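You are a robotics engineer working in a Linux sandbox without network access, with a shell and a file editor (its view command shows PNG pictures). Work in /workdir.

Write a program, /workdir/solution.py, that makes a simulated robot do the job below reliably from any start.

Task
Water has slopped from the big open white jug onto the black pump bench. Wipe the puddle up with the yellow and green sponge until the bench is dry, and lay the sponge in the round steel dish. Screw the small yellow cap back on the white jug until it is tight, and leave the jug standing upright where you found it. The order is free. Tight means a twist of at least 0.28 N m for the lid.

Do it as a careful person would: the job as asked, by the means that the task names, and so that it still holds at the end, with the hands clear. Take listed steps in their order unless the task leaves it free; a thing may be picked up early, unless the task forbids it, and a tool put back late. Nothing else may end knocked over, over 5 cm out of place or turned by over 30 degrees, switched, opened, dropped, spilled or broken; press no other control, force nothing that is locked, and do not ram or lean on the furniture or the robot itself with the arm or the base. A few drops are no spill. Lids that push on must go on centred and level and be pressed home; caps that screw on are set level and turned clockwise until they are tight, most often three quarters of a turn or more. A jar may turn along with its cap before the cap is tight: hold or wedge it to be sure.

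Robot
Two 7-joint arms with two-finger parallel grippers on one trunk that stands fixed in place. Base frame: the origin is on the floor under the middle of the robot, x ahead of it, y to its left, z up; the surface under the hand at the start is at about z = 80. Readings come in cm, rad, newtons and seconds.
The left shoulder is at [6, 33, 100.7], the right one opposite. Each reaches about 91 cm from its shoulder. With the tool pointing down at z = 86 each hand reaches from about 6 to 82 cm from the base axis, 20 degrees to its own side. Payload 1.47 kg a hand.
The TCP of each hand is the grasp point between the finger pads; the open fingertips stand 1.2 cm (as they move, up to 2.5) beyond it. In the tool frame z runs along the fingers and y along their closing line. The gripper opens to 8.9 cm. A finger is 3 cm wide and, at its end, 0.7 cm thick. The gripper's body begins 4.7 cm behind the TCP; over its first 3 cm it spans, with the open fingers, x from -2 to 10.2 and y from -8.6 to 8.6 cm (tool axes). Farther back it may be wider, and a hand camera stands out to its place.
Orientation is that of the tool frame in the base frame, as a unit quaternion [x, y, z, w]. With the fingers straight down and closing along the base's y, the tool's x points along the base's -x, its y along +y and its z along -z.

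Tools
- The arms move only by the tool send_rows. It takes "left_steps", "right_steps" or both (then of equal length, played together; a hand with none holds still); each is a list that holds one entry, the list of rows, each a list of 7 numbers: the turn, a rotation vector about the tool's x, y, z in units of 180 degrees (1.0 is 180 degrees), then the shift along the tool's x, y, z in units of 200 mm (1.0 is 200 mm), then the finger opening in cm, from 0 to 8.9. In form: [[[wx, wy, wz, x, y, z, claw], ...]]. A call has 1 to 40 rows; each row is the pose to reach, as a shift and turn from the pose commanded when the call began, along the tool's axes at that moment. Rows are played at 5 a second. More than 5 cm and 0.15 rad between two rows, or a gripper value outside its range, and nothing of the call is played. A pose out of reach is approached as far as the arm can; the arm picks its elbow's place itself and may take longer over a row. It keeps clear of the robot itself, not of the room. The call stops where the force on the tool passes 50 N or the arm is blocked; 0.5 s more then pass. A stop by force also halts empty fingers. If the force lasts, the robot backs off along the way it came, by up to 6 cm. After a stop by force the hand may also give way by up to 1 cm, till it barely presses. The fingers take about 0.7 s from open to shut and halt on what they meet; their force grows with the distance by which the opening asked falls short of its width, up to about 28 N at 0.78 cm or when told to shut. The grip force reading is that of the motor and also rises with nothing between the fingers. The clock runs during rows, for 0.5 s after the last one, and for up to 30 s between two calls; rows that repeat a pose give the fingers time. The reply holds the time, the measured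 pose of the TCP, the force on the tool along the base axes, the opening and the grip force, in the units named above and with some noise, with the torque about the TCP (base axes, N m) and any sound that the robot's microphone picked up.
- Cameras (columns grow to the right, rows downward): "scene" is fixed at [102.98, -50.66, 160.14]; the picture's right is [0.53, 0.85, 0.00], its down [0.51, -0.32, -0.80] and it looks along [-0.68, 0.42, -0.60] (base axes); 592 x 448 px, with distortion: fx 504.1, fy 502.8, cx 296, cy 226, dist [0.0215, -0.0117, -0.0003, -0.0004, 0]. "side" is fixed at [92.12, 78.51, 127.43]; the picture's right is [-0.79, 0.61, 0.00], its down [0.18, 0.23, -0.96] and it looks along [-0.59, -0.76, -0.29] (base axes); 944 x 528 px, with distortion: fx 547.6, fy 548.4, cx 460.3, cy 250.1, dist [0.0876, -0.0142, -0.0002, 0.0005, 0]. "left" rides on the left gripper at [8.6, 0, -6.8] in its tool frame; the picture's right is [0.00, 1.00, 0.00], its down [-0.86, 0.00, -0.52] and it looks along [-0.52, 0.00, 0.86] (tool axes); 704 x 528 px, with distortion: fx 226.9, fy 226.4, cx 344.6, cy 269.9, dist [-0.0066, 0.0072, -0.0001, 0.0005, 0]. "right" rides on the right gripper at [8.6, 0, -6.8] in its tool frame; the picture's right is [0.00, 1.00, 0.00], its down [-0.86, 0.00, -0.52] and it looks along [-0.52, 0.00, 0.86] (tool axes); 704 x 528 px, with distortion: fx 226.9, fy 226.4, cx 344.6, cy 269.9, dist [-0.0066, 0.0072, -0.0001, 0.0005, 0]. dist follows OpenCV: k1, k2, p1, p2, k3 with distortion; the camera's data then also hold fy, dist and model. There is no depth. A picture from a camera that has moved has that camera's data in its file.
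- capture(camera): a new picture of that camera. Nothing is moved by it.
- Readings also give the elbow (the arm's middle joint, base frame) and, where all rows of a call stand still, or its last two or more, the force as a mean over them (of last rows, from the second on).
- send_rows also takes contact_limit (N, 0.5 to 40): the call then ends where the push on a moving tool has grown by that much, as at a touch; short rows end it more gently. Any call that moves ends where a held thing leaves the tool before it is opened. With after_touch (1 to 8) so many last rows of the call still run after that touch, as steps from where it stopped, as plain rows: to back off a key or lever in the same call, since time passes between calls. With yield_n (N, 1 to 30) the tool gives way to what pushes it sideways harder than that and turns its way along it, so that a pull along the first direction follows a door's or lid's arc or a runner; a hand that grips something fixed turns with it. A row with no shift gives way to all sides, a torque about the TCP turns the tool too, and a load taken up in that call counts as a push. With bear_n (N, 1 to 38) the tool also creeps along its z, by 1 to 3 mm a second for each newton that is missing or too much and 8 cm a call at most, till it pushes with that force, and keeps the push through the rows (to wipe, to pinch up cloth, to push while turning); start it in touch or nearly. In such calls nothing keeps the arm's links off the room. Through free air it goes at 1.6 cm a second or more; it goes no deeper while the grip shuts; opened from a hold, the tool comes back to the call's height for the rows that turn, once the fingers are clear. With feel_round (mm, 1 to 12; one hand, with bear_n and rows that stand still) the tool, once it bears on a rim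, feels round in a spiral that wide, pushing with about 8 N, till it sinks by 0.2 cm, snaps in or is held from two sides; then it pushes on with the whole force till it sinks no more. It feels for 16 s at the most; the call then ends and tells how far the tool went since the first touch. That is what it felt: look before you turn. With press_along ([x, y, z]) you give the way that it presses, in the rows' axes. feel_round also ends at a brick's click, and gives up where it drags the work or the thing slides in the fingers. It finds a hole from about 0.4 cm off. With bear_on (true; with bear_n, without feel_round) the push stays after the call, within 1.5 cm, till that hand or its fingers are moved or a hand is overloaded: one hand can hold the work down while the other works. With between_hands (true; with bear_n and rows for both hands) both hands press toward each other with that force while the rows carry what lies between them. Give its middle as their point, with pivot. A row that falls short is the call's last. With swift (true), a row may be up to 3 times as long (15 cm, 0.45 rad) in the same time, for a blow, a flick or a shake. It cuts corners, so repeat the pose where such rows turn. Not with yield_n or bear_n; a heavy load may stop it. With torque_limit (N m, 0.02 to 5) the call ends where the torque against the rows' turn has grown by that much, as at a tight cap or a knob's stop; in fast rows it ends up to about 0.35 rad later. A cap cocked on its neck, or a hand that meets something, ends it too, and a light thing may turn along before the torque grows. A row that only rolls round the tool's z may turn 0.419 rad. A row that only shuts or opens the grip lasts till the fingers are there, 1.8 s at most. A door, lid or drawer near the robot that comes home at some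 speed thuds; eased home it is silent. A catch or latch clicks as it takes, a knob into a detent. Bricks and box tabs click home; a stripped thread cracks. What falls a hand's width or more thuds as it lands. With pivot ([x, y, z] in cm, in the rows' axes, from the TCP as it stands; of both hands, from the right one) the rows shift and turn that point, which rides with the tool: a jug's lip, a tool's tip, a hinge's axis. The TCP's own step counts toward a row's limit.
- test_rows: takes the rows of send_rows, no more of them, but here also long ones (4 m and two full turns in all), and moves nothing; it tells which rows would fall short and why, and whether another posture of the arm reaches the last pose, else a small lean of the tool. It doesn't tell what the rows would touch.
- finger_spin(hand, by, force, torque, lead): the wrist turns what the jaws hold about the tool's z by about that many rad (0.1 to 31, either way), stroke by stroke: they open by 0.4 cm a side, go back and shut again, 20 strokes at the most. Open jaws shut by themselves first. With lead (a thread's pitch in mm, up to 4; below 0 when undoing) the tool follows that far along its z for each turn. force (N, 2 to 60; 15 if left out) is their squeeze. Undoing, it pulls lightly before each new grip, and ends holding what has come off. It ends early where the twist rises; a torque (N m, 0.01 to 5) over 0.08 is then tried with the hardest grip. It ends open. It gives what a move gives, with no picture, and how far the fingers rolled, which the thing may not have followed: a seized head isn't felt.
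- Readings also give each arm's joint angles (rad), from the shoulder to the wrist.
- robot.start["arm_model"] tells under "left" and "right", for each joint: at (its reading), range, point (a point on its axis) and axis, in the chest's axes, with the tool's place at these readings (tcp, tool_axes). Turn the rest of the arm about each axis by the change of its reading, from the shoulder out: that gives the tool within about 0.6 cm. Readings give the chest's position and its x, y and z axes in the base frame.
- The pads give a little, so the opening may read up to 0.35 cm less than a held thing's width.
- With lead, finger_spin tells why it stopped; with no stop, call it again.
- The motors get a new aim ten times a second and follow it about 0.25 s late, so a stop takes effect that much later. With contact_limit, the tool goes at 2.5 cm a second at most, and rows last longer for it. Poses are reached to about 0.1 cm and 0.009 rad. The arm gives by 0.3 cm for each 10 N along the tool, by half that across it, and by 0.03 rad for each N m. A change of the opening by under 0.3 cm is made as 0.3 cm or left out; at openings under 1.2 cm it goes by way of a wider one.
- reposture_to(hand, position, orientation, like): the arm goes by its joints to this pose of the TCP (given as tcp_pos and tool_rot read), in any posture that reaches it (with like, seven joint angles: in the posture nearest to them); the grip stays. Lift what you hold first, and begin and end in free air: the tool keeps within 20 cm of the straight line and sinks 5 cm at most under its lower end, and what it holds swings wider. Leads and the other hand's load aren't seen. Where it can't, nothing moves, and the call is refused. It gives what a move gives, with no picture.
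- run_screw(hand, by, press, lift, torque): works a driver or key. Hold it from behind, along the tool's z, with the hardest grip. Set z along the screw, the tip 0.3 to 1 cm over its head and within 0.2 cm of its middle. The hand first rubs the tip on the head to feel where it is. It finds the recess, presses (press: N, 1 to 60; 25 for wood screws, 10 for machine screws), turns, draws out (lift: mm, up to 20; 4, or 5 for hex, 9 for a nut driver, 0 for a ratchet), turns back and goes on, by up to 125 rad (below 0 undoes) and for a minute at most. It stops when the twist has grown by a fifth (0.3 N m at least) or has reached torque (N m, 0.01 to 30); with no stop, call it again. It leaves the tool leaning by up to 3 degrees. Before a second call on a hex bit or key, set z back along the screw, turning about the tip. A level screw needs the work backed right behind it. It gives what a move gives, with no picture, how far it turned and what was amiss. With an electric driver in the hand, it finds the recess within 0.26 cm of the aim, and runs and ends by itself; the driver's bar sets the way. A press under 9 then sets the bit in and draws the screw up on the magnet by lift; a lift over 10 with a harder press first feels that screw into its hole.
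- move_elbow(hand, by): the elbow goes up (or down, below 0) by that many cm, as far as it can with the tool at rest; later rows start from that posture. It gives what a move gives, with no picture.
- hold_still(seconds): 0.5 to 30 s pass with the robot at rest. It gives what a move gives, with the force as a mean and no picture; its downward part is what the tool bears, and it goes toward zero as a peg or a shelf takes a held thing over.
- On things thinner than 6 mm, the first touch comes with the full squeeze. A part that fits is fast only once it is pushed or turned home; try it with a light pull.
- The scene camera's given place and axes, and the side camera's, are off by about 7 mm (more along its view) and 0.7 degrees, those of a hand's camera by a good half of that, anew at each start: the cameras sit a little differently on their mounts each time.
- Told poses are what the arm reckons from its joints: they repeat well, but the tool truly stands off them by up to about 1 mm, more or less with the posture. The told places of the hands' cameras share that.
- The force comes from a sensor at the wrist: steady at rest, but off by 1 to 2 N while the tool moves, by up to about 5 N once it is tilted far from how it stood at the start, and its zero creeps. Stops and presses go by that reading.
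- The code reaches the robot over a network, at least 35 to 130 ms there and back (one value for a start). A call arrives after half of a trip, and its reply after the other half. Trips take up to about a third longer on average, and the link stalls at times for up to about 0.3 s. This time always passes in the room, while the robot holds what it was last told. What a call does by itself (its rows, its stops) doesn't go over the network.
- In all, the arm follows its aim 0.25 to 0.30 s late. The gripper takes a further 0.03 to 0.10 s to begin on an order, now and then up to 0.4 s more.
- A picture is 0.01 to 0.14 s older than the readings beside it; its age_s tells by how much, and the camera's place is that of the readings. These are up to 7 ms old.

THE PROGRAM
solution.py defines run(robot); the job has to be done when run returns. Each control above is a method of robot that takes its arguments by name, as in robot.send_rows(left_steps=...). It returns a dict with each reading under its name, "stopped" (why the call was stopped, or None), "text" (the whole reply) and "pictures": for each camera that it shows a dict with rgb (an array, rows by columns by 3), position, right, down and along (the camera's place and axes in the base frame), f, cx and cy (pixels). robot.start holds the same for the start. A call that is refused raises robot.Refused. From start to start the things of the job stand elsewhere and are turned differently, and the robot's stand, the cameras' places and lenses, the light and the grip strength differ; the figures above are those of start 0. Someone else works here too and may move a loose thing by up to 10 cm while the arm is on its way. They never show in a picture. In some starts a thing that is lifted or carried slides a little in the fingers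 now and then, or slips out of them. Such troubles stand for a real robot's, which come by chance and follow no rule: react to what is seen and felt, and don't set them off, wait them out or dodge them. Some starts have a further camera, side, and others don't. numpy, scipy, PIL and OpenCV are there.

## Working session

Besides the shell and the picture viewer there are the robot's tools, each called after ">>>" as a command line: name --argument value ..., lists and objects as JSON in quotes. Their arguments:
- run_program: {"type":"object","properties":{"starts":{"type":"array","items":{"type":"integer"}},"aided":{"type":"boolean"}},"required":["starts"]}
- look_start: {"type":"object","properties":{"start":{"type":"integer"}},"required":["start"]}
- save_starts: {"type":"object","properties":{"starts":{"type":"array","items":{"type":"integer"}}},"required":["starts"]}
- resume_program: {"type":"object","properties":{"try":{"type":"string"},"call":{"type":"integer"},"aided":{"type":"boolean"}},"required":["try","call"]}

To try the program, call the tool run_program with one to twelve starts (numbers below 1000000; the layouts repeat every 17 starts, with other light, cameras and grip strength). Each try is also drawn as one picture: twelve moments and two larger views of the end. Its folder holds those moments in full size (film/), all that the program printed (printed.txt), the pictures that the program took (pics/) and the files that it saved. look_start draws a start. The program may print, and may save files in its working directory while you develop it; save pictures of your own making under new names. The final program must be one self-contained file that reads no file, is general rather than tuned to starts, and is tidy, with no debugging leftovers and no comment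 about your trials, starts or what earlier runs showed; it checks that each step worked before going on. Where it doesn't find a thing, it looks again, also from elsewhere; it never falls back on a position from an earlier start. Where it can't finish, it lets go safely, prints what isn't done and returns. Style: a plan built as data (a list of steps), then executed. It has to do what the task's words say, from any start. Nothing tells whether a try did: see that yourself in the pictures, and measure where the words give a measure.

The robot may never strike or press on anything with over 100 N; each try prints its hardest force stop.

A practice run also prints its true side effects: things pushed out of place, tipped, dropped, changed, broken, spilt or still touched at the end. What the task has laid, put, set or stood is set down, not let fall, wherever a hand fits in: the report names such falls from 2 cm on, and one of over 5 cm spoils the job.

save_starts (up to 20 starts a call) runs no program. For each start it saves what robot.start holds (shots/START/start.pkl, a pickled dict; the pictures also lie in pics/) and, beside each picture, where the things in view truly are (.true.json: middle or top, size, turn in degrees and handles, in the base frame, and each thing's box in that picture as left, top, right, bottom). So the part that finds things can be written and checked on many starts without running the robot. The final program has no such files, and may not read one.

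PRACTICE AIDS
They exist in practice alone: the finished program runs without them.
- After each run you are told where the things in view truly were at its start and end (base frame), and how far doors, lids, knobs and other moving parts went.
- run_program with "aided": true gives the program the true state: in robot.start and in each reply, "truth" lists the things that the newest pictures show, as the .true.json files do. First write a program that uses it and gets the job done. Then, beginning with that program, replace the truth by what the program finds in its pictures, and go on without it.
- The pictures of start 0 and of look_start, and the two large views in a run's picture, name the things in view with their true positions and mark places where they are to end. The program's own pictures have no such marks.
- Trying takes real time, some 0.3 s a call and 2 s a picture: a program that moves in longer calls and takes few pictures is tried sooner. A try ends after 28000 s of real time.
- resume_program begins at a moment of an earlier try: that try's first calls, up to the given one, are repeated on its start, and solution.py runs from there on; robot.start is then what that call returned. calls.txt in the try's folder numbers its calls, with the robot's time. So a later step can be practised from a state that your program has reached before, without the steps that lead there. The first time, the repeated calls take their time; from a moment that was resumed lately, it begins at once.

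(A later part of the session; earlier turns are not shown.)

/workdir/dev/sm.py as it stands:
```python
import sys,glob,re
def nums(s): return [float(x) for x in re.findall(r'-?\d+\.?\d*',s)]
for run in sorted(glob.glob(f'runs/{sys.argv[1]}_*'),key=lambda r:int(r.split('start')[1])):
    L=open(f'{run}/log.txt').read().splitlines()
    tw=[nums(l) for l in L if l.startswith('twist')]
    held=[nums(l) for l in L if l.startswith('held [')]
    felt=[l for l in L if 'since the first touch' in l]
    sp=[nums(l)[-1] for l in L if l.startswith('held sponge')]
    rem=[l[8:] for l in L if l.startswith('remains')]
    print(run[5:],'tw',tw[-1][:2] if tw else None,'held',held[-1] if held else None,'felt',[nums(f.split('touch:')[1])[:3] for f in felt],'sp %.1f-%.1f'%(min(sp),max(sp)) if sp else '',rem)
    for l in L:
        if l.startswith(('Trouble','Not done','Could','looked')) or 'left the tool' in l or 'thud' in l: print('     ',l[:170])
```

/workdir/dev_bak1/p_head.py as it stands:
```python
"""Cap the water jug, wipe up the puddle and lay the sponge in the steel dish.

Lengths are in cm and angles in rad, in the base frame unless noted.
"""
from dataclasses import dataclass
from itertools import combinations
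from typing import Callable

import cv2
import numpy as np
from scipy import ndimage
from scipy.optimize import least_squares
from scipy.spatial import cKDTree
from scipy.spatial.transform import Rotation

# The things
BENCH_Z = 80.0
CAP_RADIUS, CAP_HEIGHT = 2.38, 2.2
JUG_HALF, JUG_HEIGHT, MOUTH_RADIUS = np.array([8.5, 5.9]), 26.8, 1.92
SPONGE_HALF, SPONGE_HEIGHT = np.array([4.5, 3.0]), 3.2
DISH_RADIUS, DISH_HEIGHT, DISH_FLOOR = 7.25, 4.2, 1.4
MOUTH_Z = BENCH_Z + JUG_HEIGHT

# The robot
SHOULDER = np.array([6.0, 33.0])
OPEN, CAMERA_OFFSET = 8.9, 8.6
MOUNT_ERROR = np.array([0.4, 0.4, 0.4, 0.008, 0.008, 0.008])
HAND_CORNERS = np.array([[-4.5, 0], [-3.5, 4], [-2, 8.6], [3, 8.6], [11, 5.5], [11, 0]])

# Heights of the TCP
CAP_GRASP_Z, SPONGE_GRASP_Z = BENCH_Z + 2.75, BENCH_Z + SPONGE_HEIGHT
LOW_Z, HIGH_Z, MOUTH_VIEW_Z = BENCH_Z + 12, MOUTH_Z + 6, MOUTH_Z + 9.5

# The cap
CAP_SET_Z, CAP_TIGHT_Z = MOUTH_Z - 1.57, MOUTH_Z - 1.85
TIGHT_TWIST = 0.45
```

```bash
cd /workdir && cat build.sh && ls dev && wc -l dev/p_*.py && python dev/sm.py 018
```

```text
#!/bin/sh
cd /workdir/dev
P="p_head.py p_geo.py p_arm.py p_see.py p_cal.py p_hand.py p_bench.py p_cap.py p_wipe.py p_job.py"
if [ "$1" = final ]; then
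  cat $P | grep -v '^ *note(' > ../solution.py
else
  cat $P p_dbg.py > ../solution.py
fi
python -m py_compile ../solution.py && wc -l ../solution.py
common.py
data.py
ds.py
e1.py
e2.py
e3.py
e4.py
e5.py
e6.py
e7.py
e8.py
e9.py
ed.py
lib0.py
load.py
mock.py
mont.py
p_arm.py
p_bench.py
p_cal.py
p_cal_old.py
p_cap.py
p_dbg.py
p_geo.py
p_hand.py
p_head.py
p_job.py
p_see.py
p_wipe.py
sm.py
t1.py
t10.py
t11.py
t12.py
t13.py
t14.py
t15.py
t16.py
t17.py
t18.py
t19.py
t2.py
t20.py
t21.py
t22.py
t23.py
t24.py
t25.py
t26.py
t27.py
t28.py
t29.py
t3.py
t30.py
t4.py
t5.py
t6.py
t7.py
t8.py
t9.py
x.sh
  110 dev/p_arm.py
  107 dev/p_bench.py
  234 dev/p_cal.py
  126 dev/p_cal_old.py
  292 dev/p_cap.py
   34 dev/p_dbg.py
  120 dev/p_geo.py
  157 dev/p_hand.py
   39 dev/p_head.py
   66 dev/p_job.py
   92 dev/p_see.py
  195 dev/p_wipe.py
 1572 total
018_start4 tw [4.57, 0.43] held [0.075, -0.059, -0.184, 0.004, 0.135] felt [[-0.18, 0.48, 0.09]]  []
      Trouble while trying to hold the cap open side down: the hand met something on the way down to the cap.
018_start6 tw [4.57, 0.41] held [-0.186, -0.023, -0.187, -0.009, 0.171] felt [[0.12, 0.03, -1.56]]  []
018_start8 tw [4.64, 0.4] held [0.03, -0.036, -0.093, 0.083, 0.146] felt []  []
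      Trouble while trying to hold the cap open side down: there is no room to turn the cap over.
      Trouble while trying to hold the cap open side down: there is no room to turn the cap over.
      Trouble while trying to hold the cap open side down: there is no room to turn the cap over.
      Trouble while trying to hold the cap open side down: there is no room to turn the cap over.
      Trouble while trying to hold the cap open side down: there is no room to turn the cap over.
      Trouble while trying to hold the cap open side down: there is no room to turn the cap over.
018_start11 tw [4.64, 0.41] held [0.125, -0.027, -0.083, 0.014, 0.179] felt [[-0.05, -0.1, -1.54]]  []
      Trouble while trying to set the cap on the neck: the right hand did not reach [ 48.1 -56.8 112.3]: None.
      Trouble while trying to measure the jug: the jug is not to be seen where it was.
      looked for jug [ 46.4 -59.2]
      Trouble while trying to measure the jug: the jug is not to be seen where it was.
      looked for jug [ 45.2 -57.2]
      Trouble while trying to measure the jug: the jug is not to be seen where it was.
      looked for jug [ 49.2 -57.2]
```

```bash
cd /workdir && cat dev/p_head.py dev/p_geo.py dev/p_arm.py
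```

```text
"""Cap the water jug, wipe up the puddle and lay the sponge in the steel dish.

The right hand does the capping and the left hand the wiping. Every thing is first spotted
from afar and then measured with a hand camera just before it is touched.
Lengths are in cm and angles in rad, in the base frame unless noted.
"""
from dataclasses import dataclass
from itertools import combinations, cycle
from typing import Callable

import cv2
import numpy as np
from scipy import ndimage
from scipy.optimize import least_squares
from scipy.spatial import cKDTree
from scipy.spatial.transform import Rotation

# The things
BENCH_Z = 80.0
CAP_RADIUS, CAP_HEIGHT = 2.36, 2.2
JUG_HALF, JUG_HEIGHT = np.array([8.5, 5.9]), 26.8
MOUTH_RADIUS, MOUTH_HEIGHT = 2.01, 25.45  # the opening as a camera sees it
SPONGE_HALF, SPONGE_HEIGHT = np.array([4.5, 3.0]), 3.2
DISH_RADIUS, DISH_HEIGHT, DISH_FLOOR = 7.55, 4.2, 1.4
NECK_Z = BENCH_Z + JUG_HEIGHT
SEAT_Z = NECK_Z - 1.57  # the cap's rim when it sits loosely on the neck

# The robot
SHOULDER = np.array([6.0, 33.0])
OPEN, CAMERA_OFFSET = 8.9, 8.6
FINGER_LENGTH, FINGER_HALF, WRIST_HEIGHT = 2.3, 1.5, 24.7
MOUNT_ERROR = np.array([0.4, 0.4, 0.4, 0.008, 0.008, 0.008])
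YAWS, LEANS = np.arange(36) * np.pi / 18, (0.0, 0.15, -0.15, 0.3, -0.27, 0.45, -0.4, 0.6, -0.52)

# Heights of the fingertips over the bench at a grasp
CAP_TIP_HEIGHT, SPONGE_TIP_HEIGHT = 0.45, 0.9

# Heights of the TCP for travel over the small things, for travel over the jug, and to look into the jug
LOW_Z, HIGH_Z, MOUTH_VIEW_Z = BENCH_Z + 12, NECK_Z + 7, NECK_Z + 9.5


# ---------------------------------------------------------------- geometry and pictures

def wrap(angle):
    return (angle + np.pi) % (2 * np.pi) - np.pi


def heading(angle):
    return np.stack([np.cos(angle), np.sin(angle)], axis=-1)


def turned(xy, angle):
    c, s = np.cos(angle), np.sin(angle)
    return np.asarray(xy) @ np.array([[c, s], [-s, c]])


def at_height(xy, z):
    xy = np.asarray(xy, float)[..., :2]
    return np.concatenate([xy, np.broadcast_to(z, xy.shape[:-1])[..., None]], axis=-1)


def circle(count):
    return heading(np.arange(count) * 2 * np.pi / count)


def box_distance(xy, centre, yaw, half):
    """Distance of points from a turned rectangle, below zero inside it."""
    out = np.abs(turned(np.asarray(xy) - centre, -yaw)) - half
    return np.linalg.norm(np.maximum(out, 0), axis=-1) + np.minimum(out.max(axis=-1), 0)


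class Grid:
    """Square cells on a level plane: rows run along x, columns along y."""

    def __init__(self, centre, half, step):
        self.step = step
        counts = np.round(np.broadcast_to(half, 2) / step).astype(int)
        axes = [c + step * np.arange(-n, n + 1) for c, n in zip(centre, counts)]
        self.xy = np.stack(np.meshgrid(*axes, indexing="ij"), axis=-1)

    def blur(self, image, sigma):
        return cv2.GaussianBlur(image.astype(np.float32), (0, 0), sigma / self.step)

    def ring_mean(self, image, inner, outer):
        n = int(outer / self.step) + 1
        radius = np.hypot(*np.mgrid[-n:n + 1, -n:n + 1]) * self.step
        kernel = ((radius >= inner) & (radius <= outer)).astype(np.float32)
        return cv2.filter2D(image.astype(np.float32), -1, kernel / kernel.sum())

    def shifted(self, image, offset):
        """The image's value at each cell's place plus the offset."""
        move = np.float32([[1, 0, -offset[1] / self.step], [0, 1, -offset[0] / self.step]])
        return cv2.warpAffine(image, move, image.shape[1::-1], borderMode=cv2.BORDER_REPLICATE)

    def peak(self, score):
        cell = np.unravel_index(np.argmax(score), score.shape)
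        return self.xy[cell], float(score[cell])


WORK_AREA = Grid((50, 0), (28, 72), 0.4)


class View:
    """One picture with its camera. Colours are given as multiples of the bench's colour."""

    def __init__(self, picture, on_hand, mount=np.zeros(6)):
        self.on_hand = on_hand
        self.matrix = np.array([[picture["f"], 0, picture["cx"]],
                                [0, picture.get("fy", picture["f"]), picture["cy"]], [0, 0, 1.0]])
        self.dist = np.asarray(picture.get("dist", np.zeros(5)), float)
        self.told_place = np.asarray(picture["position"], float)
        self.told_axes = np.array([picture[k] for k in ("right", "down", "along")], float).T
        self.set_mount(mount)
        self.raw = self.rgb = np.asarray(picture["rgb"], np.float32)
        colours, seen = self.sample(at_height(WORK_AREA.xy[20:-20:3, 30:-30:3], BENCH_Z))
        seen &= colours.min(axis=-1) > 0.45 * colours.max(axis=-1)
        colours = colours[seen] if seen.sum() > 50 else self.raw[::8, ::8].reshape(-1, 3)
        self.rgb = self.raw / np.maximum(np.percentile(colours, 35, axis=0), 5).astype(np.float32)

    def set_mount(self, mount):
        """Correct the told camera pose by a shift and a rotation vector in its own axes."""
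        self.place = self.told_place + self.told_axes @ mount[:3]
        self.axes = self.told_axes @ Rotation.from_rotvec(mount[3:]).as_matrix()

    def project(self, points):
        """Pixels of the points, and which of them are in the picture and clear of the hand."""
        local = (np.asarray(points, float) - self.place) @ self.axes
        depth = np.maximum(local[..., 2], 1e-3)
        x, y = np.clip(local[..., 0] / depth, -2, 2), np.clip(local[..., 1] / depth, -2, 2)
        k1, k2, p1, p2, k3 = self.dist
        r2 = x * x + y * y
        gain = 1 + r2 * (k1 + r2 * (k2 + r2 * k3))
        u = (x * gain + 2 * p1 * x * y + p2 * (r2 + 2 * x * x)) * self.matrix[0, 0] + self.matrix[0, 2]
        v = (y * gain + 2 * p2 * x * y + p1 * (r2 + 2 * y * y)) * self.matrix[1, 1] + self.matrix[1, 2]
        height, width = self.raw.shape[:2]
        seen = (local[..., 2] > 1) & (u > 1) & (u < width - 2) & (v > 1) & (v < height - 2)
        seen &= (y < 0.25) if self.on_hand else (r2 < 1.2)
        return np.stack([u, v], axis=-1), seen

    def rays(self, pixels):
        """Directions of the pixels in the camera's own axes."""
        flat = cv2.undistortPoints(np.asarray(pixels, float).reshape(-1, 1, 2), self.matrix, self.dist)
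        return at_height(flat.reshape(-1, 2), 1.0)

    def hit(self, rays, z):
        rays = rays @ self.axes.T
        return (self.place + rays * (z - self.place[2]) / rays[:, 2:])[:, :2]

    def sample(self, points):
        pixels, seen = self.project(points)
        pixels = pixels.astype(np.float32).reshape(-1, seen.shape[-1], 2)
        colours = cv2.remap(self.rgb, pixels, None, cv2.INTER_LINEAR, borderMode=cv2.BORDER_REPLICATE)
        return colours.reshape(*seen.shape, 3), seen

    def top(self, grid, height=0.0):
        """The picture as seen from above, on the plane at this height over the bench."""
        return self.sample(at_height(grid.xy, BENCH_Z + height))




# ---------------------------------------------------------------- poses and shapes

def make_pose(xy, z, yaw, lean=0.0):
    """A pose of a hand. At yaw 0 its camera is on the robot's side; a lean above 0 tips the camera up."""
    return np.array([xy[0], xy[1], z, yaw, lean], float)


def raised(pose, height):
    return pose + np.array([0, 0, height, 0, 0])


def shifted(pose, xy):
    return pose + np.append(xy, [0, 0, 0])


def tool_axes(pose):
    return Rotation.from_euler("ZY", pose[..., 3:] + [0, np.pi]).as_matrix()


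def pose_with(point, goal):
    """The pose that brings a point, given in the tool's axes, to the goal's place at the goal's yaw and lean."""
    return goal - np.append(tool_axes(goal) @ point, [0, 0])


def grasp_pose(xy, tip_z, yaw, lean=0.0):
    """The pose in which the pads straddle a place and the fingertips' lowest corner is at tip_z."""
    z = tip_z + FINGER_LENGTH * np.cos(lean) + FINGER_HALF * abs(np.sin(lean))
    return make_pose(xy + FINGER_HALF * np.sin(lean) * heading(yaw), z, yaw, lean)


def spread(corners, step=4.0, turn=0.14):
    """Poses from the first corner through the others, close enough together to be rows."""
    poses = []
    for start, end in zip(corners, corners[1:]):
        change = end - start
        count = int(np.ceil(max(np.linalg.norm(change[:3]) / step, np.linalg.norm(change[3:]) / turn) - 0.02))
        poses += [start + change * (k + 1) / count for k in range(count)]
    return np.array(poses or [corners[-1]])


@dataclass
class Jug:
    """The room that the jug takes. Until its turn is known, that is taken wide."""
    centre: np.ndarray
    yaw: float = 0.0
    half: tuple = (12.0, 12.0)

    def gap(self, centres, radii):
        """The least gap between these balls and the jug's body or neck."""
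        def from_column(level, top):
            above = centres[..., 2] - top
            return np.hypot(np.maximum(level, 0), np.maximum(above, 0)) + np.minimum(np.maximum(level, above), 0)

        if self.centre is None:
            return np.inf
        body = from_column(box_distance(centres[..., :2], self.centre, self.yaw, np.subtract(self.half, 2)), NECK_Z - 5.5)
        neck = from_column(np.linalg.norm(centres[..., :2] - self.centre, axis=-1), NECK_Z - 2)
        return np.min(np.minimum(body - 2.0, neck - 2.6) - radii)


class Arm:
    """Kinematics of one arm, and balls that enclose its forearm and hand."""

    # Along the forearm from the wrist, out to the side, radius
    FOREARM = np.array([[0, -2.5, 4.8], [0, 4.2, 5.0], [-5, 4.5, 5.0], [-10, 4, 4.8], [-15, 1.5, 4.8], [-21, 0, 5.0]])
    # Place in the tool's axes, radius
    HAND = np.array([[0, 0, -24, 4.5], [0, 0, -19, 4.5], [0, 0, -14.5, 5.2], [0, 3, -10.5, 4], [0, -3, -10.5, 4],
                     [0, 6, -5, 2.6], [0, -6, -5, 2.6], [0, 2.5, -6.5, 3], [0, -2.5, -6.5, 3], [-3.8, 0, -10, 2.9],
                     [4.5, 0, -8.5, 3], [8.5, 0, -8, 3.3], [0, 4, 0.3, 2], [0, -4, 0.3, 2], [0, 0, 0.7, 2]])
    # The arm picks its elbow's place itself, within these rolls of the forearm
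    SWINGS = (-0.2, 0.3, 0.9)

    def __init__(self, model, chest, side):
        self.side, self.rest, self.ranges = side, np.array(model["at"]), np.array(model["range"])
        self.points = np.array([*model["point"], model["tcp"]]) + chest
        self.hinges = np.array(model["axis"]) / np.linalg.norm(model["axis"], axis=1, keepdims=True)
        self.tool = Rotation.from_matrix(np.transpose(model["tool_axes"])).as_matrix()

    def chain(self, joints):
        """A point on each joint's axis and the TCP, the joints' axes, and the tool's axes."""
        points, hinges, tool = self.points.copy(), self.hinges.copy(), self.tool
        for k, angle in enumerate(joints - self.rest):
            turn = cv2.Rodrigues(hinges[k] * angle)[0]
            points[k + 1:] = points[k] + (points[k + 1:] - points[k]) @ turn.T
            hinges[k + 1:], tool = hinges[k + 1:] @ turn.T, turn @ tool
        return points, hinges, tool

    def solve(self, pose, swing, joints):
        """Joint angles near the given ones for this pose, with the forearm rolled to swing; None if out of reach."""
        joints, free, axes = np.array(joints, float), [0, 1, 2, 3, 5, 6], tool_axes(pose)
        joints[4] = swing
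        for _ in range(40):
            points, hinges, tool = self.chain(joints)
            error = np.append((pose[:3] - points[7]) / 30, cv2.Rodrigues(axes @ tool.T)[0])
            if np.linalg.norm(error) < 1e-3:
                inside = np.all((joints > self.ranges[:, 0] + 0.1) & (joints < self.ranges[:, 1] - 0.1))
                return joints if inside and joints[3] < 3.0 else None
            slopes = np.hstack([np.cross(hinges, points[7] - points[:7]) / 30, hinges])[free].T
            change = np.linalg.solve(slopes.T @ slopes + 1e-3 * np.eye(6), slopes.T @ error)
            joints[free] += change / max(1.0, np.abs(change).max() / 0.4)
        return None

    def forearm_balls(self, joints):
        points, hinges, _ = self.chain(joints)
        return points[5] + self.FOREARM[:, :2] @ [-hinges[4], hinges[5]] * self.side, self.FOREARM[:, 2]

    def hand_balls(self, poses):
        return poses[..., None, :3] + self.HAND[:, :3] @ np.swapaxes(tool_axes(poses), -1, -2), self.HAND[:, 3]
```

```bash
cd /workdir && cat dev/p_see.py dev/p_cal.py
```

```text
# ---------------------------------------------------------------- finding things from afar

def brightness(rgb):
    return np.log(rgb.mean(axis=-1) + 0.1)


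def yellow_part(rgb):
    return np.minimum(rgb[..., 0], rgb[..., 1]) - rgb[..., 2]


def yellowness(rgb):
    return yellow_part(rgb) / (rgb.max(axis=-1) + 0.5)


def greenness(rgb):
    return (rgb[..., 1] - np.maximum(rgb[..., 0], rgb[..., 2])) / (rgb.max(axis=-1) + 0.3)


def looks_wet(rgb):
    """Water is a little lighter and bluer than the bench, and darker than the things on it."""
    green, blue = (np.log((rgb[..., k] + 0.05) / (rgb[..., 0] + 0.05)) for k in (1, 2))
    light = brightness(rgb)
    return (light > 0.35) & (light < 1.0) & (blue > 0.065) & (blue < 0.27) & (np.abs(green - 0.42 * blue) < 0.035)


def best_vote(views, grid, rate, least):
    """The place that rate(view) -> (score, seen) favours in the views that see it, or None."""
    scores, seen = map(np.array, zip(*(rate(view) for view in views)))
    place, score = grid.peak((scores * seen).sum(axis=0) / np.maximum(seen.sum(axis=0), min(len(views), 1.5)))
    if score <= least:  # the thing may be hidden from all views but one
        place, score = grid.peak((scores * seen).max(axis=0) - 0.2)
    return place if score > least else None


def spot_cap(views, grid=WORK_AREA, floor=0.0):
    def rate(view):
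        rgb, seen = view.top(grid, floor + 0.6 * CAP_HEIGHT)
        yellow, green = ndimage.binary_fill_holes((yellowness(rgb) > 0.25) & seen), greenness(rgb) > 0.15
        around = grid.ring_mean(yellow, 3.8, 4.8) + grid.ring_mean(green, 2.0, 3.6)
        return grid.blur(grid.ring_mean(yellow, 0, 1.9) - around, 0.3), seen

    return best_vote(views, grid, rate, 0.5)


def spot_sponge(views, grid=WORK_AREA):
    def rate(view):
        rgb, seen = view.top(grid, SPONGE_HEIGHT)
        green = (greenness(rgb) > 0.12) & seen
        return grid.blur(grid.ring_mean(green, 0, 3.0) - grid.ring_mean(green, 6.5, 8.0), 0.6), seen

    return best_vote(views, grid, rate, 0.5)


def spot_puddle(views, grid=WORK_AREA):
    def rate(view):
        rgb, seen = view.top(grid)
        rgb = grid.blur(rgb, 0.4)
        wet = looks_wet(rgb) & seen
        bare = (brightness(rgb) < 0.45) & ~wet & seen
        return grid.blur(grid.ring_mean(wet, 0, 3.2) * grid.ring_mean(bare, 5.5, 7.5), 0.8), seen

    return best_vote(views, grid, rate, 0.5)


def spot_dish(views, grid=WORK_AREA, least=0.6):
    def rate(view):
        rgb, seen = view.top(grid, DISH_HEIGHT)
        light = grid.blur(np.minimum(brightness(rgb), 1.0), 0.4)
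        return ring_contrast(grid, light, DISH_RADIUS - 0.3, 0.95, 0.5), seen

    return best_vote(views, grid, rate, least)


def spot_jug(views, grid=WORK_AREA):
    """Where a tall white column stands on the dark bench in all views at once."""
    layers = [view.top(grid, height) for view in views for height in (1.5, 6, 11, 16, 21)]
    light = np.array([brightness(rgb) for rgb, _ in layers])
    seen = np.array([seen for _, seen in layers])
    solid = np.where(seen, light, np.inf).min(axis=0) > 0.6
    white = (np.clip(light - 0.9, 0, 0.6) / 0.6 * seen).sum(axis=0) / np.maximum(seen.sum(axis=0), 8)
    place, score = grid.peak(grid.blur(grid.ring_mean(solid * white, 0, 6.5) - 0.7 * grid.ring_mean(solid, 11, 15), 1.0))
    return place if score > 0.15 else None


def ring_contrast(grid, image, radius, gap, most):
    """For each cell, how much higher the image is just inside a ring round it than just outside (up to 1)."""
    steps = [grid.shifted(image, (radius - gap) * way) - grid.shifted(image, (radius + gap) * way)
             for way in circle(24)]
    return np.clip(steps, -0.4 * most, most).mean(axis=0) / most


SPOTTERS = {"jug": spot_jug, "cap": spot_cap, "sponge": spot_sponge, "puddle": spot_puddle, "dish": spot_dish}


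# ---------------------------------------------------------------- measuring from close by

def bench_matches(first, second, centre):
    """Rays of two views that meet the same specks of the bench's pattern."""
    grid, patch, search = Grid(centre, 22, 0.1), 18, 16
    images, usable = [], True
    for view in (first, second):
        rgb, seen = view.top(grid)
        light = brightness(rgb)
        images.append(grid.blur(light, 0.12) - grid.blur(light, 0.7))
        usable = usable & seen & (grid.blur(light, 0.6) < 0.65)
    usable = ndimage.minimum_filter(usable, 2 * patch + 7)
    edge, pairs = patch + search, []
    for i in range(edge, len(usable) - edge, patch):
        for j in range(edge, len(usable) - edge, patch):
            if not usable[i, j]:
                continue
            fit = cv2.matchTemplate(images[1][i - edge:i + edge + 1, j - edge:j + edge + 1],
                                    images[0][i - patch:i + patch + 1, j - patch:j + patch + 1],
                                    cv2.TM_CCOEFF_NORMED)
            a, b = np.unravel_index(np.argmax(fit), fit.shape)
            if fit[a, b] > 0.6 and 0 < a < 2 * search and 0 < b < 2 * search:
                fine = [(low - high) / (2 * (low - 2 * top + high) - 1e-9)
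                        for low, top, high in (fit[a - 1:a + 2, b], fit[a, b - 1:b + 2])]
                pairs.append([grid.xy[i, j], grid.xy[i, j] + (np.add([a, b], fine) - search) * grid.step])
    if not pairs:
        return np.zeros((0, 3)), np.zeros((0, 3))
    points = at_height(np.array(pairs), BENCH_Z)
    return first.rays(first.project(points[:, 0])[0]), second.rays(second.project(points[:, 1])[0])


def fit_mount(views, centre, mount):
    """The hand camera's mounting error that makes its views of the bench agree."""
    for view in views:
        view.set_mount(mount)
    matches = [(a, b, *bench_matches(a, b, centre)) for a, b in combinations(views, 2)]

    def gaps(guess):
        for view in views:
            view.set_mount(guess)
        return np.concatenate([a.hit(rays_a, BENCH_Z) - b.hit(rays_b, BENCH_Z) for a, b, rays_a, rays_b in matches])

    fitted = mount
    for tolerance in (1.0, 0.3, 0.1, 0.05):
        weight = 1 / np.sqrt(1 + np.sum(gaps(fitted) ** 2, axis=1, keepdims=True) / tolerance ** 2)
        fitted = least_squares(lambda guess: np.append(weight * gaps(guess) / 0.15, guess / MOUNT_ERROR), fitted,
                               x_scale=MOUNT_ERROR).x
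    if np.sum(np.linalg.norm(gaps(fitted), axis=1) < 0.1) >= 30:
        mount = fitted
    for view in views:
        view.set_mount(mount)
    return mount


def fit_ring(view, measure, centre, radius, heights, span):
    """Middle and radius of a round outline across which the measure falls, and the share of it that was found.

    heights(ways) gives the height over the bench at which the outline runs in each direction.
    """
    ways = circle(72)
    for reach in (span, span / 2):
        along = np.linspace(-reach, reach, 61)
        spokes = centre + (radius + along[:, None]) * ways[:, None]
        colours, seen = view.sample(at_height(spokes, BENCH_Z + np.reshape(heights(ways), (-1, 1))))
        fall = -ndimage.gaussian_filter1d(measure(colours), 2.5, axis=1, order=1, mode="nearest")
        offsets, strength = along[fall.argmax(axis=1)], fall.max(axis=1) * seen.all(axis=1)
        weight = np.clip(strength / (np.percentile(strength, 70) + 1e-9), 0, 1)
        terms, change = at_height(ways, 1.0), np.zeros(3)
        for tolerance in reach * np.array([0.6, 0.3, 0.15, 0.1, 0.1]):
            trust = weight / np.sqrt(1 + ((offsets - terms @ change) / tolerance) ** 2)
            change = np.linalg.lstsq(terms * trust[:, None], offsets * trust, rcond=None)[0]
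        centre, radius = centre + change[:2], radius + change[2]
    return centre, radius, np.mean((np.abs(offsets - terms @ change) < 0.15 * span) & (weight > 0.2))


def find_mouth(view, near):
    """Middle of the jug's open mouth, a dark disc in the white, or None."""
    grid = Grid(near, 14, 0.1)
    rgb, seen = view.top(grid, MOUTH_HEIGHT)
    light = grid.blur(brightness(rgb), 0.1)
    white = grid.ring_mean(light > 0.6, MOUTH_RADIUS + 0.15, MOUTH_RADIUS + 0.7)
    centre, score = grid.peak(ring_contrast(grid, -light, MOUTH_RADIUS, 0.35, 0.3) * white * seen)
    centre, radius, found = fit_ring(view, lambda colours: -brightness(colours), centre, MOUTH_RADIUS,
                                     lambda ways: MOUTH_HEIGHT, 0.45)
    note("mouth", centre, score, radius, found)
    return centre if score > 0.6 and found > 0.55 and abs(radius - MOUTH_RADIUS) < 0.2 else None


def find_mouth_past_cap(view, mouth):
    """Middle of the mouth from the arc that the held cap leaves in view; None unless that is at the expected place."""
    ways = heading(np.arctan2(*(view.place[:2] - mouth)[::-1]) + np.linspace(-1.2, 1.2, 25))
    along = np.linspace(-0.8, 0.8, 65)
    colours, _ = view.sample(at_height(mouth + (MOUTH_RADIUS + along[:, None]) * ways[:, None], BENCH_Z + MOUTH_HEIGHT))
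    rise = ndimage.gaussian_filter1d(brightness(colours), 3, axis=1, order=1, mode="nearest")
    fit = least_squares(lambda shift: ways @ shift - along[rise.argmax(axis=1)], [0, 0], loss="soft_l1", f_scale=0.05)
    note("arc", fit.x, np.median(np.abs(fit.fun)), np.median(rise.max(axis=1)))
    clear = np.median(np.abs(fit.fun)) < 0.06 and np.median(rise.max(axis=1)) > 0.012
    return mouth + fit.x if clear and np.linalg.norm(fit.x) < 0.5 else None


def find_jug_yaw(views, centre):
    """The turn at which the jug's body stays within the white in all views."""
    yaws, ways = np.arange(0, np.pi, 0.04), circle(40)
    outline = ways / np.sum((ways / (JUG_HALF + 0.3)) ** 6, axis=1, keepdims=True) ** (1 / 6)
    points = np.array([[at_height(centre + turned(outline, yaw), BENCH_Z + height) for height in (2, 7, 12, 16)]
                       for yaw in yaws])
    dark = 0
    for view in views:
        colours, seen = view.sample(points)
        dark = dark + ((brightness(colours) < 0.55) & seen).sum(axis=(1, 2))
    return yaws[np.argmin(ndimage.gaussian_filter1d(dark.astype(float), 3, mode="wrap"))]


def find_cap(view, near, rim_z=BENCH_Z):
    """Middle of the cap as it lies flat with its lower edge at this height, or None."""
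    floor = rim_z - BENCH_Z
    rough = spot_cap([view], Grid(near, 16, 0.2), floor)
    if rough is None:
        return None
    away = rough - view.place[:2]
    centre, radius, found = fit_ring(view, lambda colours: np.minimum(yellow_part(colours), 1.0), rough, CAP_RADIUS,
                                     lambda ways: floor + (CAP_HEIGHT - 0.1) * (ways @ away > -CAP_RADIUS), 0.7)
    note("cap", centre, radius, found)
    return centre if found > 0.6 and -0.25 < radius - CAP_RADIUS < (0.2 if floor else 0.4) else None


def is_upside_down(view, cap):
    """The cap's open side shows a bright rim round a darker inside."""
    radii = np.arange(1.6, 2.33, 0.05)
    light = brightness(view.sample(at_height(cap + radii[:, None, None] * circle(48), BENCH_Z + CAP_HEIGHT))[0])
    note("hollow", np.median(light[radii > 2.02].max(axis=0) - light[radii < 1.92].mean(axis=0)))
    return np.median(light[radii > 2.02].max(axis=0) - light[radii < 1.92].mean(axis=0)) > 0.27


def find_held_cap(view, place, axes, lean):
    """The middle of the held cap's rim in the tool's axes and the lean at which the cap is level, or None.

    The cap was grasped at the given lean, but may have slid or tipped between the pads since.
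    """
    grasp = grasp_pose(np.zeros(2), CAP_TIP_HEIGHT, 0.0, lean)
    usual = np.append(-grasp[:3] @ tool_axes(grasp), lean)
    rims = np.concatenate([at_height(radius * circle(60), height) for radius, height in
                           ((CAP_RADIUS, 0.0), (CAP_RADIUS, CAP_HEIGHT - 0.15), (CAP_RADIUS - 0.15, CAP_HEIGHT))])

    def outline(guess):
        return view.project(place + (rims @ tool_axes(np.append(grasp[:4], guess[3])) + guess[:3]) @ axes.T)[0]

    def misfit(guess):
        return np.append((edge @ normals - (outline(guess) @ normals).max(axis=0)).max(axis=1), guess[3] - lean)

    middle, ways, along = outline(usual).mean(axis=0), circle(96), np.arange(15, 85, 0.25)
    ways = ways[np.abs(ways[:, 1]) > 0.6]
    spokes = (middle + along[:, None] * ways[:, None]).astype(np.float32)
    yellow = cv2.remap(np.sqrt(np.maximum(yellow_part(view.rgb), 0) + 0.3), spokes, None, cv2.INTER_LINEAR)
    edge = middle + ways * along[ndimage.gaussian_filter1d(yellow, 4, order=1).argmin(axis=1), None]
    normals = circle(180).T
    fit = least_squares(misfit, usual, loss="soft_l1", f_scale=0.4)
    note("held", fit.x - usual, np.median(np.abs(fit.fun)))
    return (fit.x[:3], fit.x[3]) if np.median(np.abs(fit.fun)) < 1.5 else None


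def find_held_sponge(view, place, axes):
    """How far the sponge's middle lies from the TCP along the tool's x, or None."""
    along = np.arange(-9, 9, 0.1)
    strip = at_height(np.stack(np.meshgrid(along, np.linspace(-1, 1, 9), indexing="ij"), axis=-1), 1.2)
    green = greenness(view.sample(place + strip @ axes.T)[0].mean(axis=1)) > 0.12
    ends = along[ndimage.binary_opening(green, iterations=3)]
    note("held sponge", ends[[0, -1]] if len(ends) else 0)
    return ends[-1] - SPONGE_HALF[0] if len(ends) > 40 else None


def find_sponge(view, near, floor=0.0):
    """Middle and long axis of the sponge's green top, or None."""
    grid = Grid(near, 18, 0.15)
    rgb, seen = view.top(grid, floor + SPONGE_HEIGHT - 0.3)
    rgb = grid.blur(rgb, 0.15)
    green = rgb[..., 1] - (rgb[..., 0] + np.maximum(rgb[..., 0], rgb[..., 2])) / 2
    labels, count = ndimage.label(ndimage.binary_opening((greenness(rgb) > 0.12) & seen, iterations=2))
    best, least = None, 2.0
    for label in range(1, count + 1):
        patch = labels == label
        if patch.sum() * grid.step ** 2 < 30:
            continue
        cells = grid.xy[patch & (green > 0.5 * np.median(green[patch]))]
        centre, size, degrees = cv2.minAreaRect(cells.astype(np.float32))
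        misfit = np.abs(np.sort(size)[::-1] - 2 * SPONGE_HALF).sum()
        note("sponge", centre, size, degrees)
        if misfit < least:
            best, least = (np.array(centre), np.radians(degrees + 90 * (size[1] > size[0]))), misfit
    return best


def find_dish(view, near):
    """Middle of the dish's rim, or None."""
    fits = [fit_ring(view, lambda colours: np.minimum(brightness(colours), 1.0), rough, DISH_RADIUS,
                     lambda ways: DISH_HEIGHT, 0.9)
            for rough in (near, spot_dish([view], Grid(near, 16, 0.25), 0.35)) if rough is not None]
    centre, radius, found = max(fits, key=lambda fit: fit[2])
    note("dish", centre, radius, found)
    return centre if found > 0.5 and abs(radius - DISH_RADIUS) < 0.3 else None


def find_puddle(view, near):
    """The places that the puddle covers, or None."""
    grid = Grid(near, 14, 0.2)
    centre = spot_puddle([view], grid)
    if centre is None:
        return None
    rgb, seen = view.top(grid)
    labels, _ = ndimage.label(ndimage.binary_opening(looks_wet(grid.blur(rgb, 0.25)) & seen, iterations=3))
    core = labels[(np.linalg.norm(grid.xy - centre, axis=-1) < 2) & (labels > 0)]
    return grid.xy[labels == np.bincount(core).argmax()] if len(core) else None


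def find_clutter(view, near):
    """Places on the bench that are taken by something."""
    grid = Grid(near, 22, 0.3)
    rgb, seen = view.top(grid, 1.0)
    rgb = grid.blur(rgb, 0.2)
    taken = (brightness(rgb) > 0.9) | (np.ptp(rgb, axis=-1) > 0.35 * rgb.max(axis=-1) + 0.1)
    return grid.xy[ndimage.binary_opening(taken & seen, np.ones((2, 2)))]


def find_remains(view, puddle):
    """Places in and round the wiped puddle that still look wet or glint."""
    grid = Grid(puddle.mean(axis=0), 14, 0.15)
    rgb, seen = view.top(grid)
    rgb = grid.blur(rgb, 0.15)
    within = cKDTree(puddle).query(grid.xy)[0] < 1.5
    glint = (brightness(rgb) > 1.0) & (rgb[..., 2] > rgb[..., 0])
    note("remains", [(m & within).sum() * grid.step ** 2 for m in (looks_wet(rgb), glint, ~seen)])
    return grid.xy[ndimage.binary_opening((looks_wet(rgb) | glint | ~seen) & within, iterations=2)]
```

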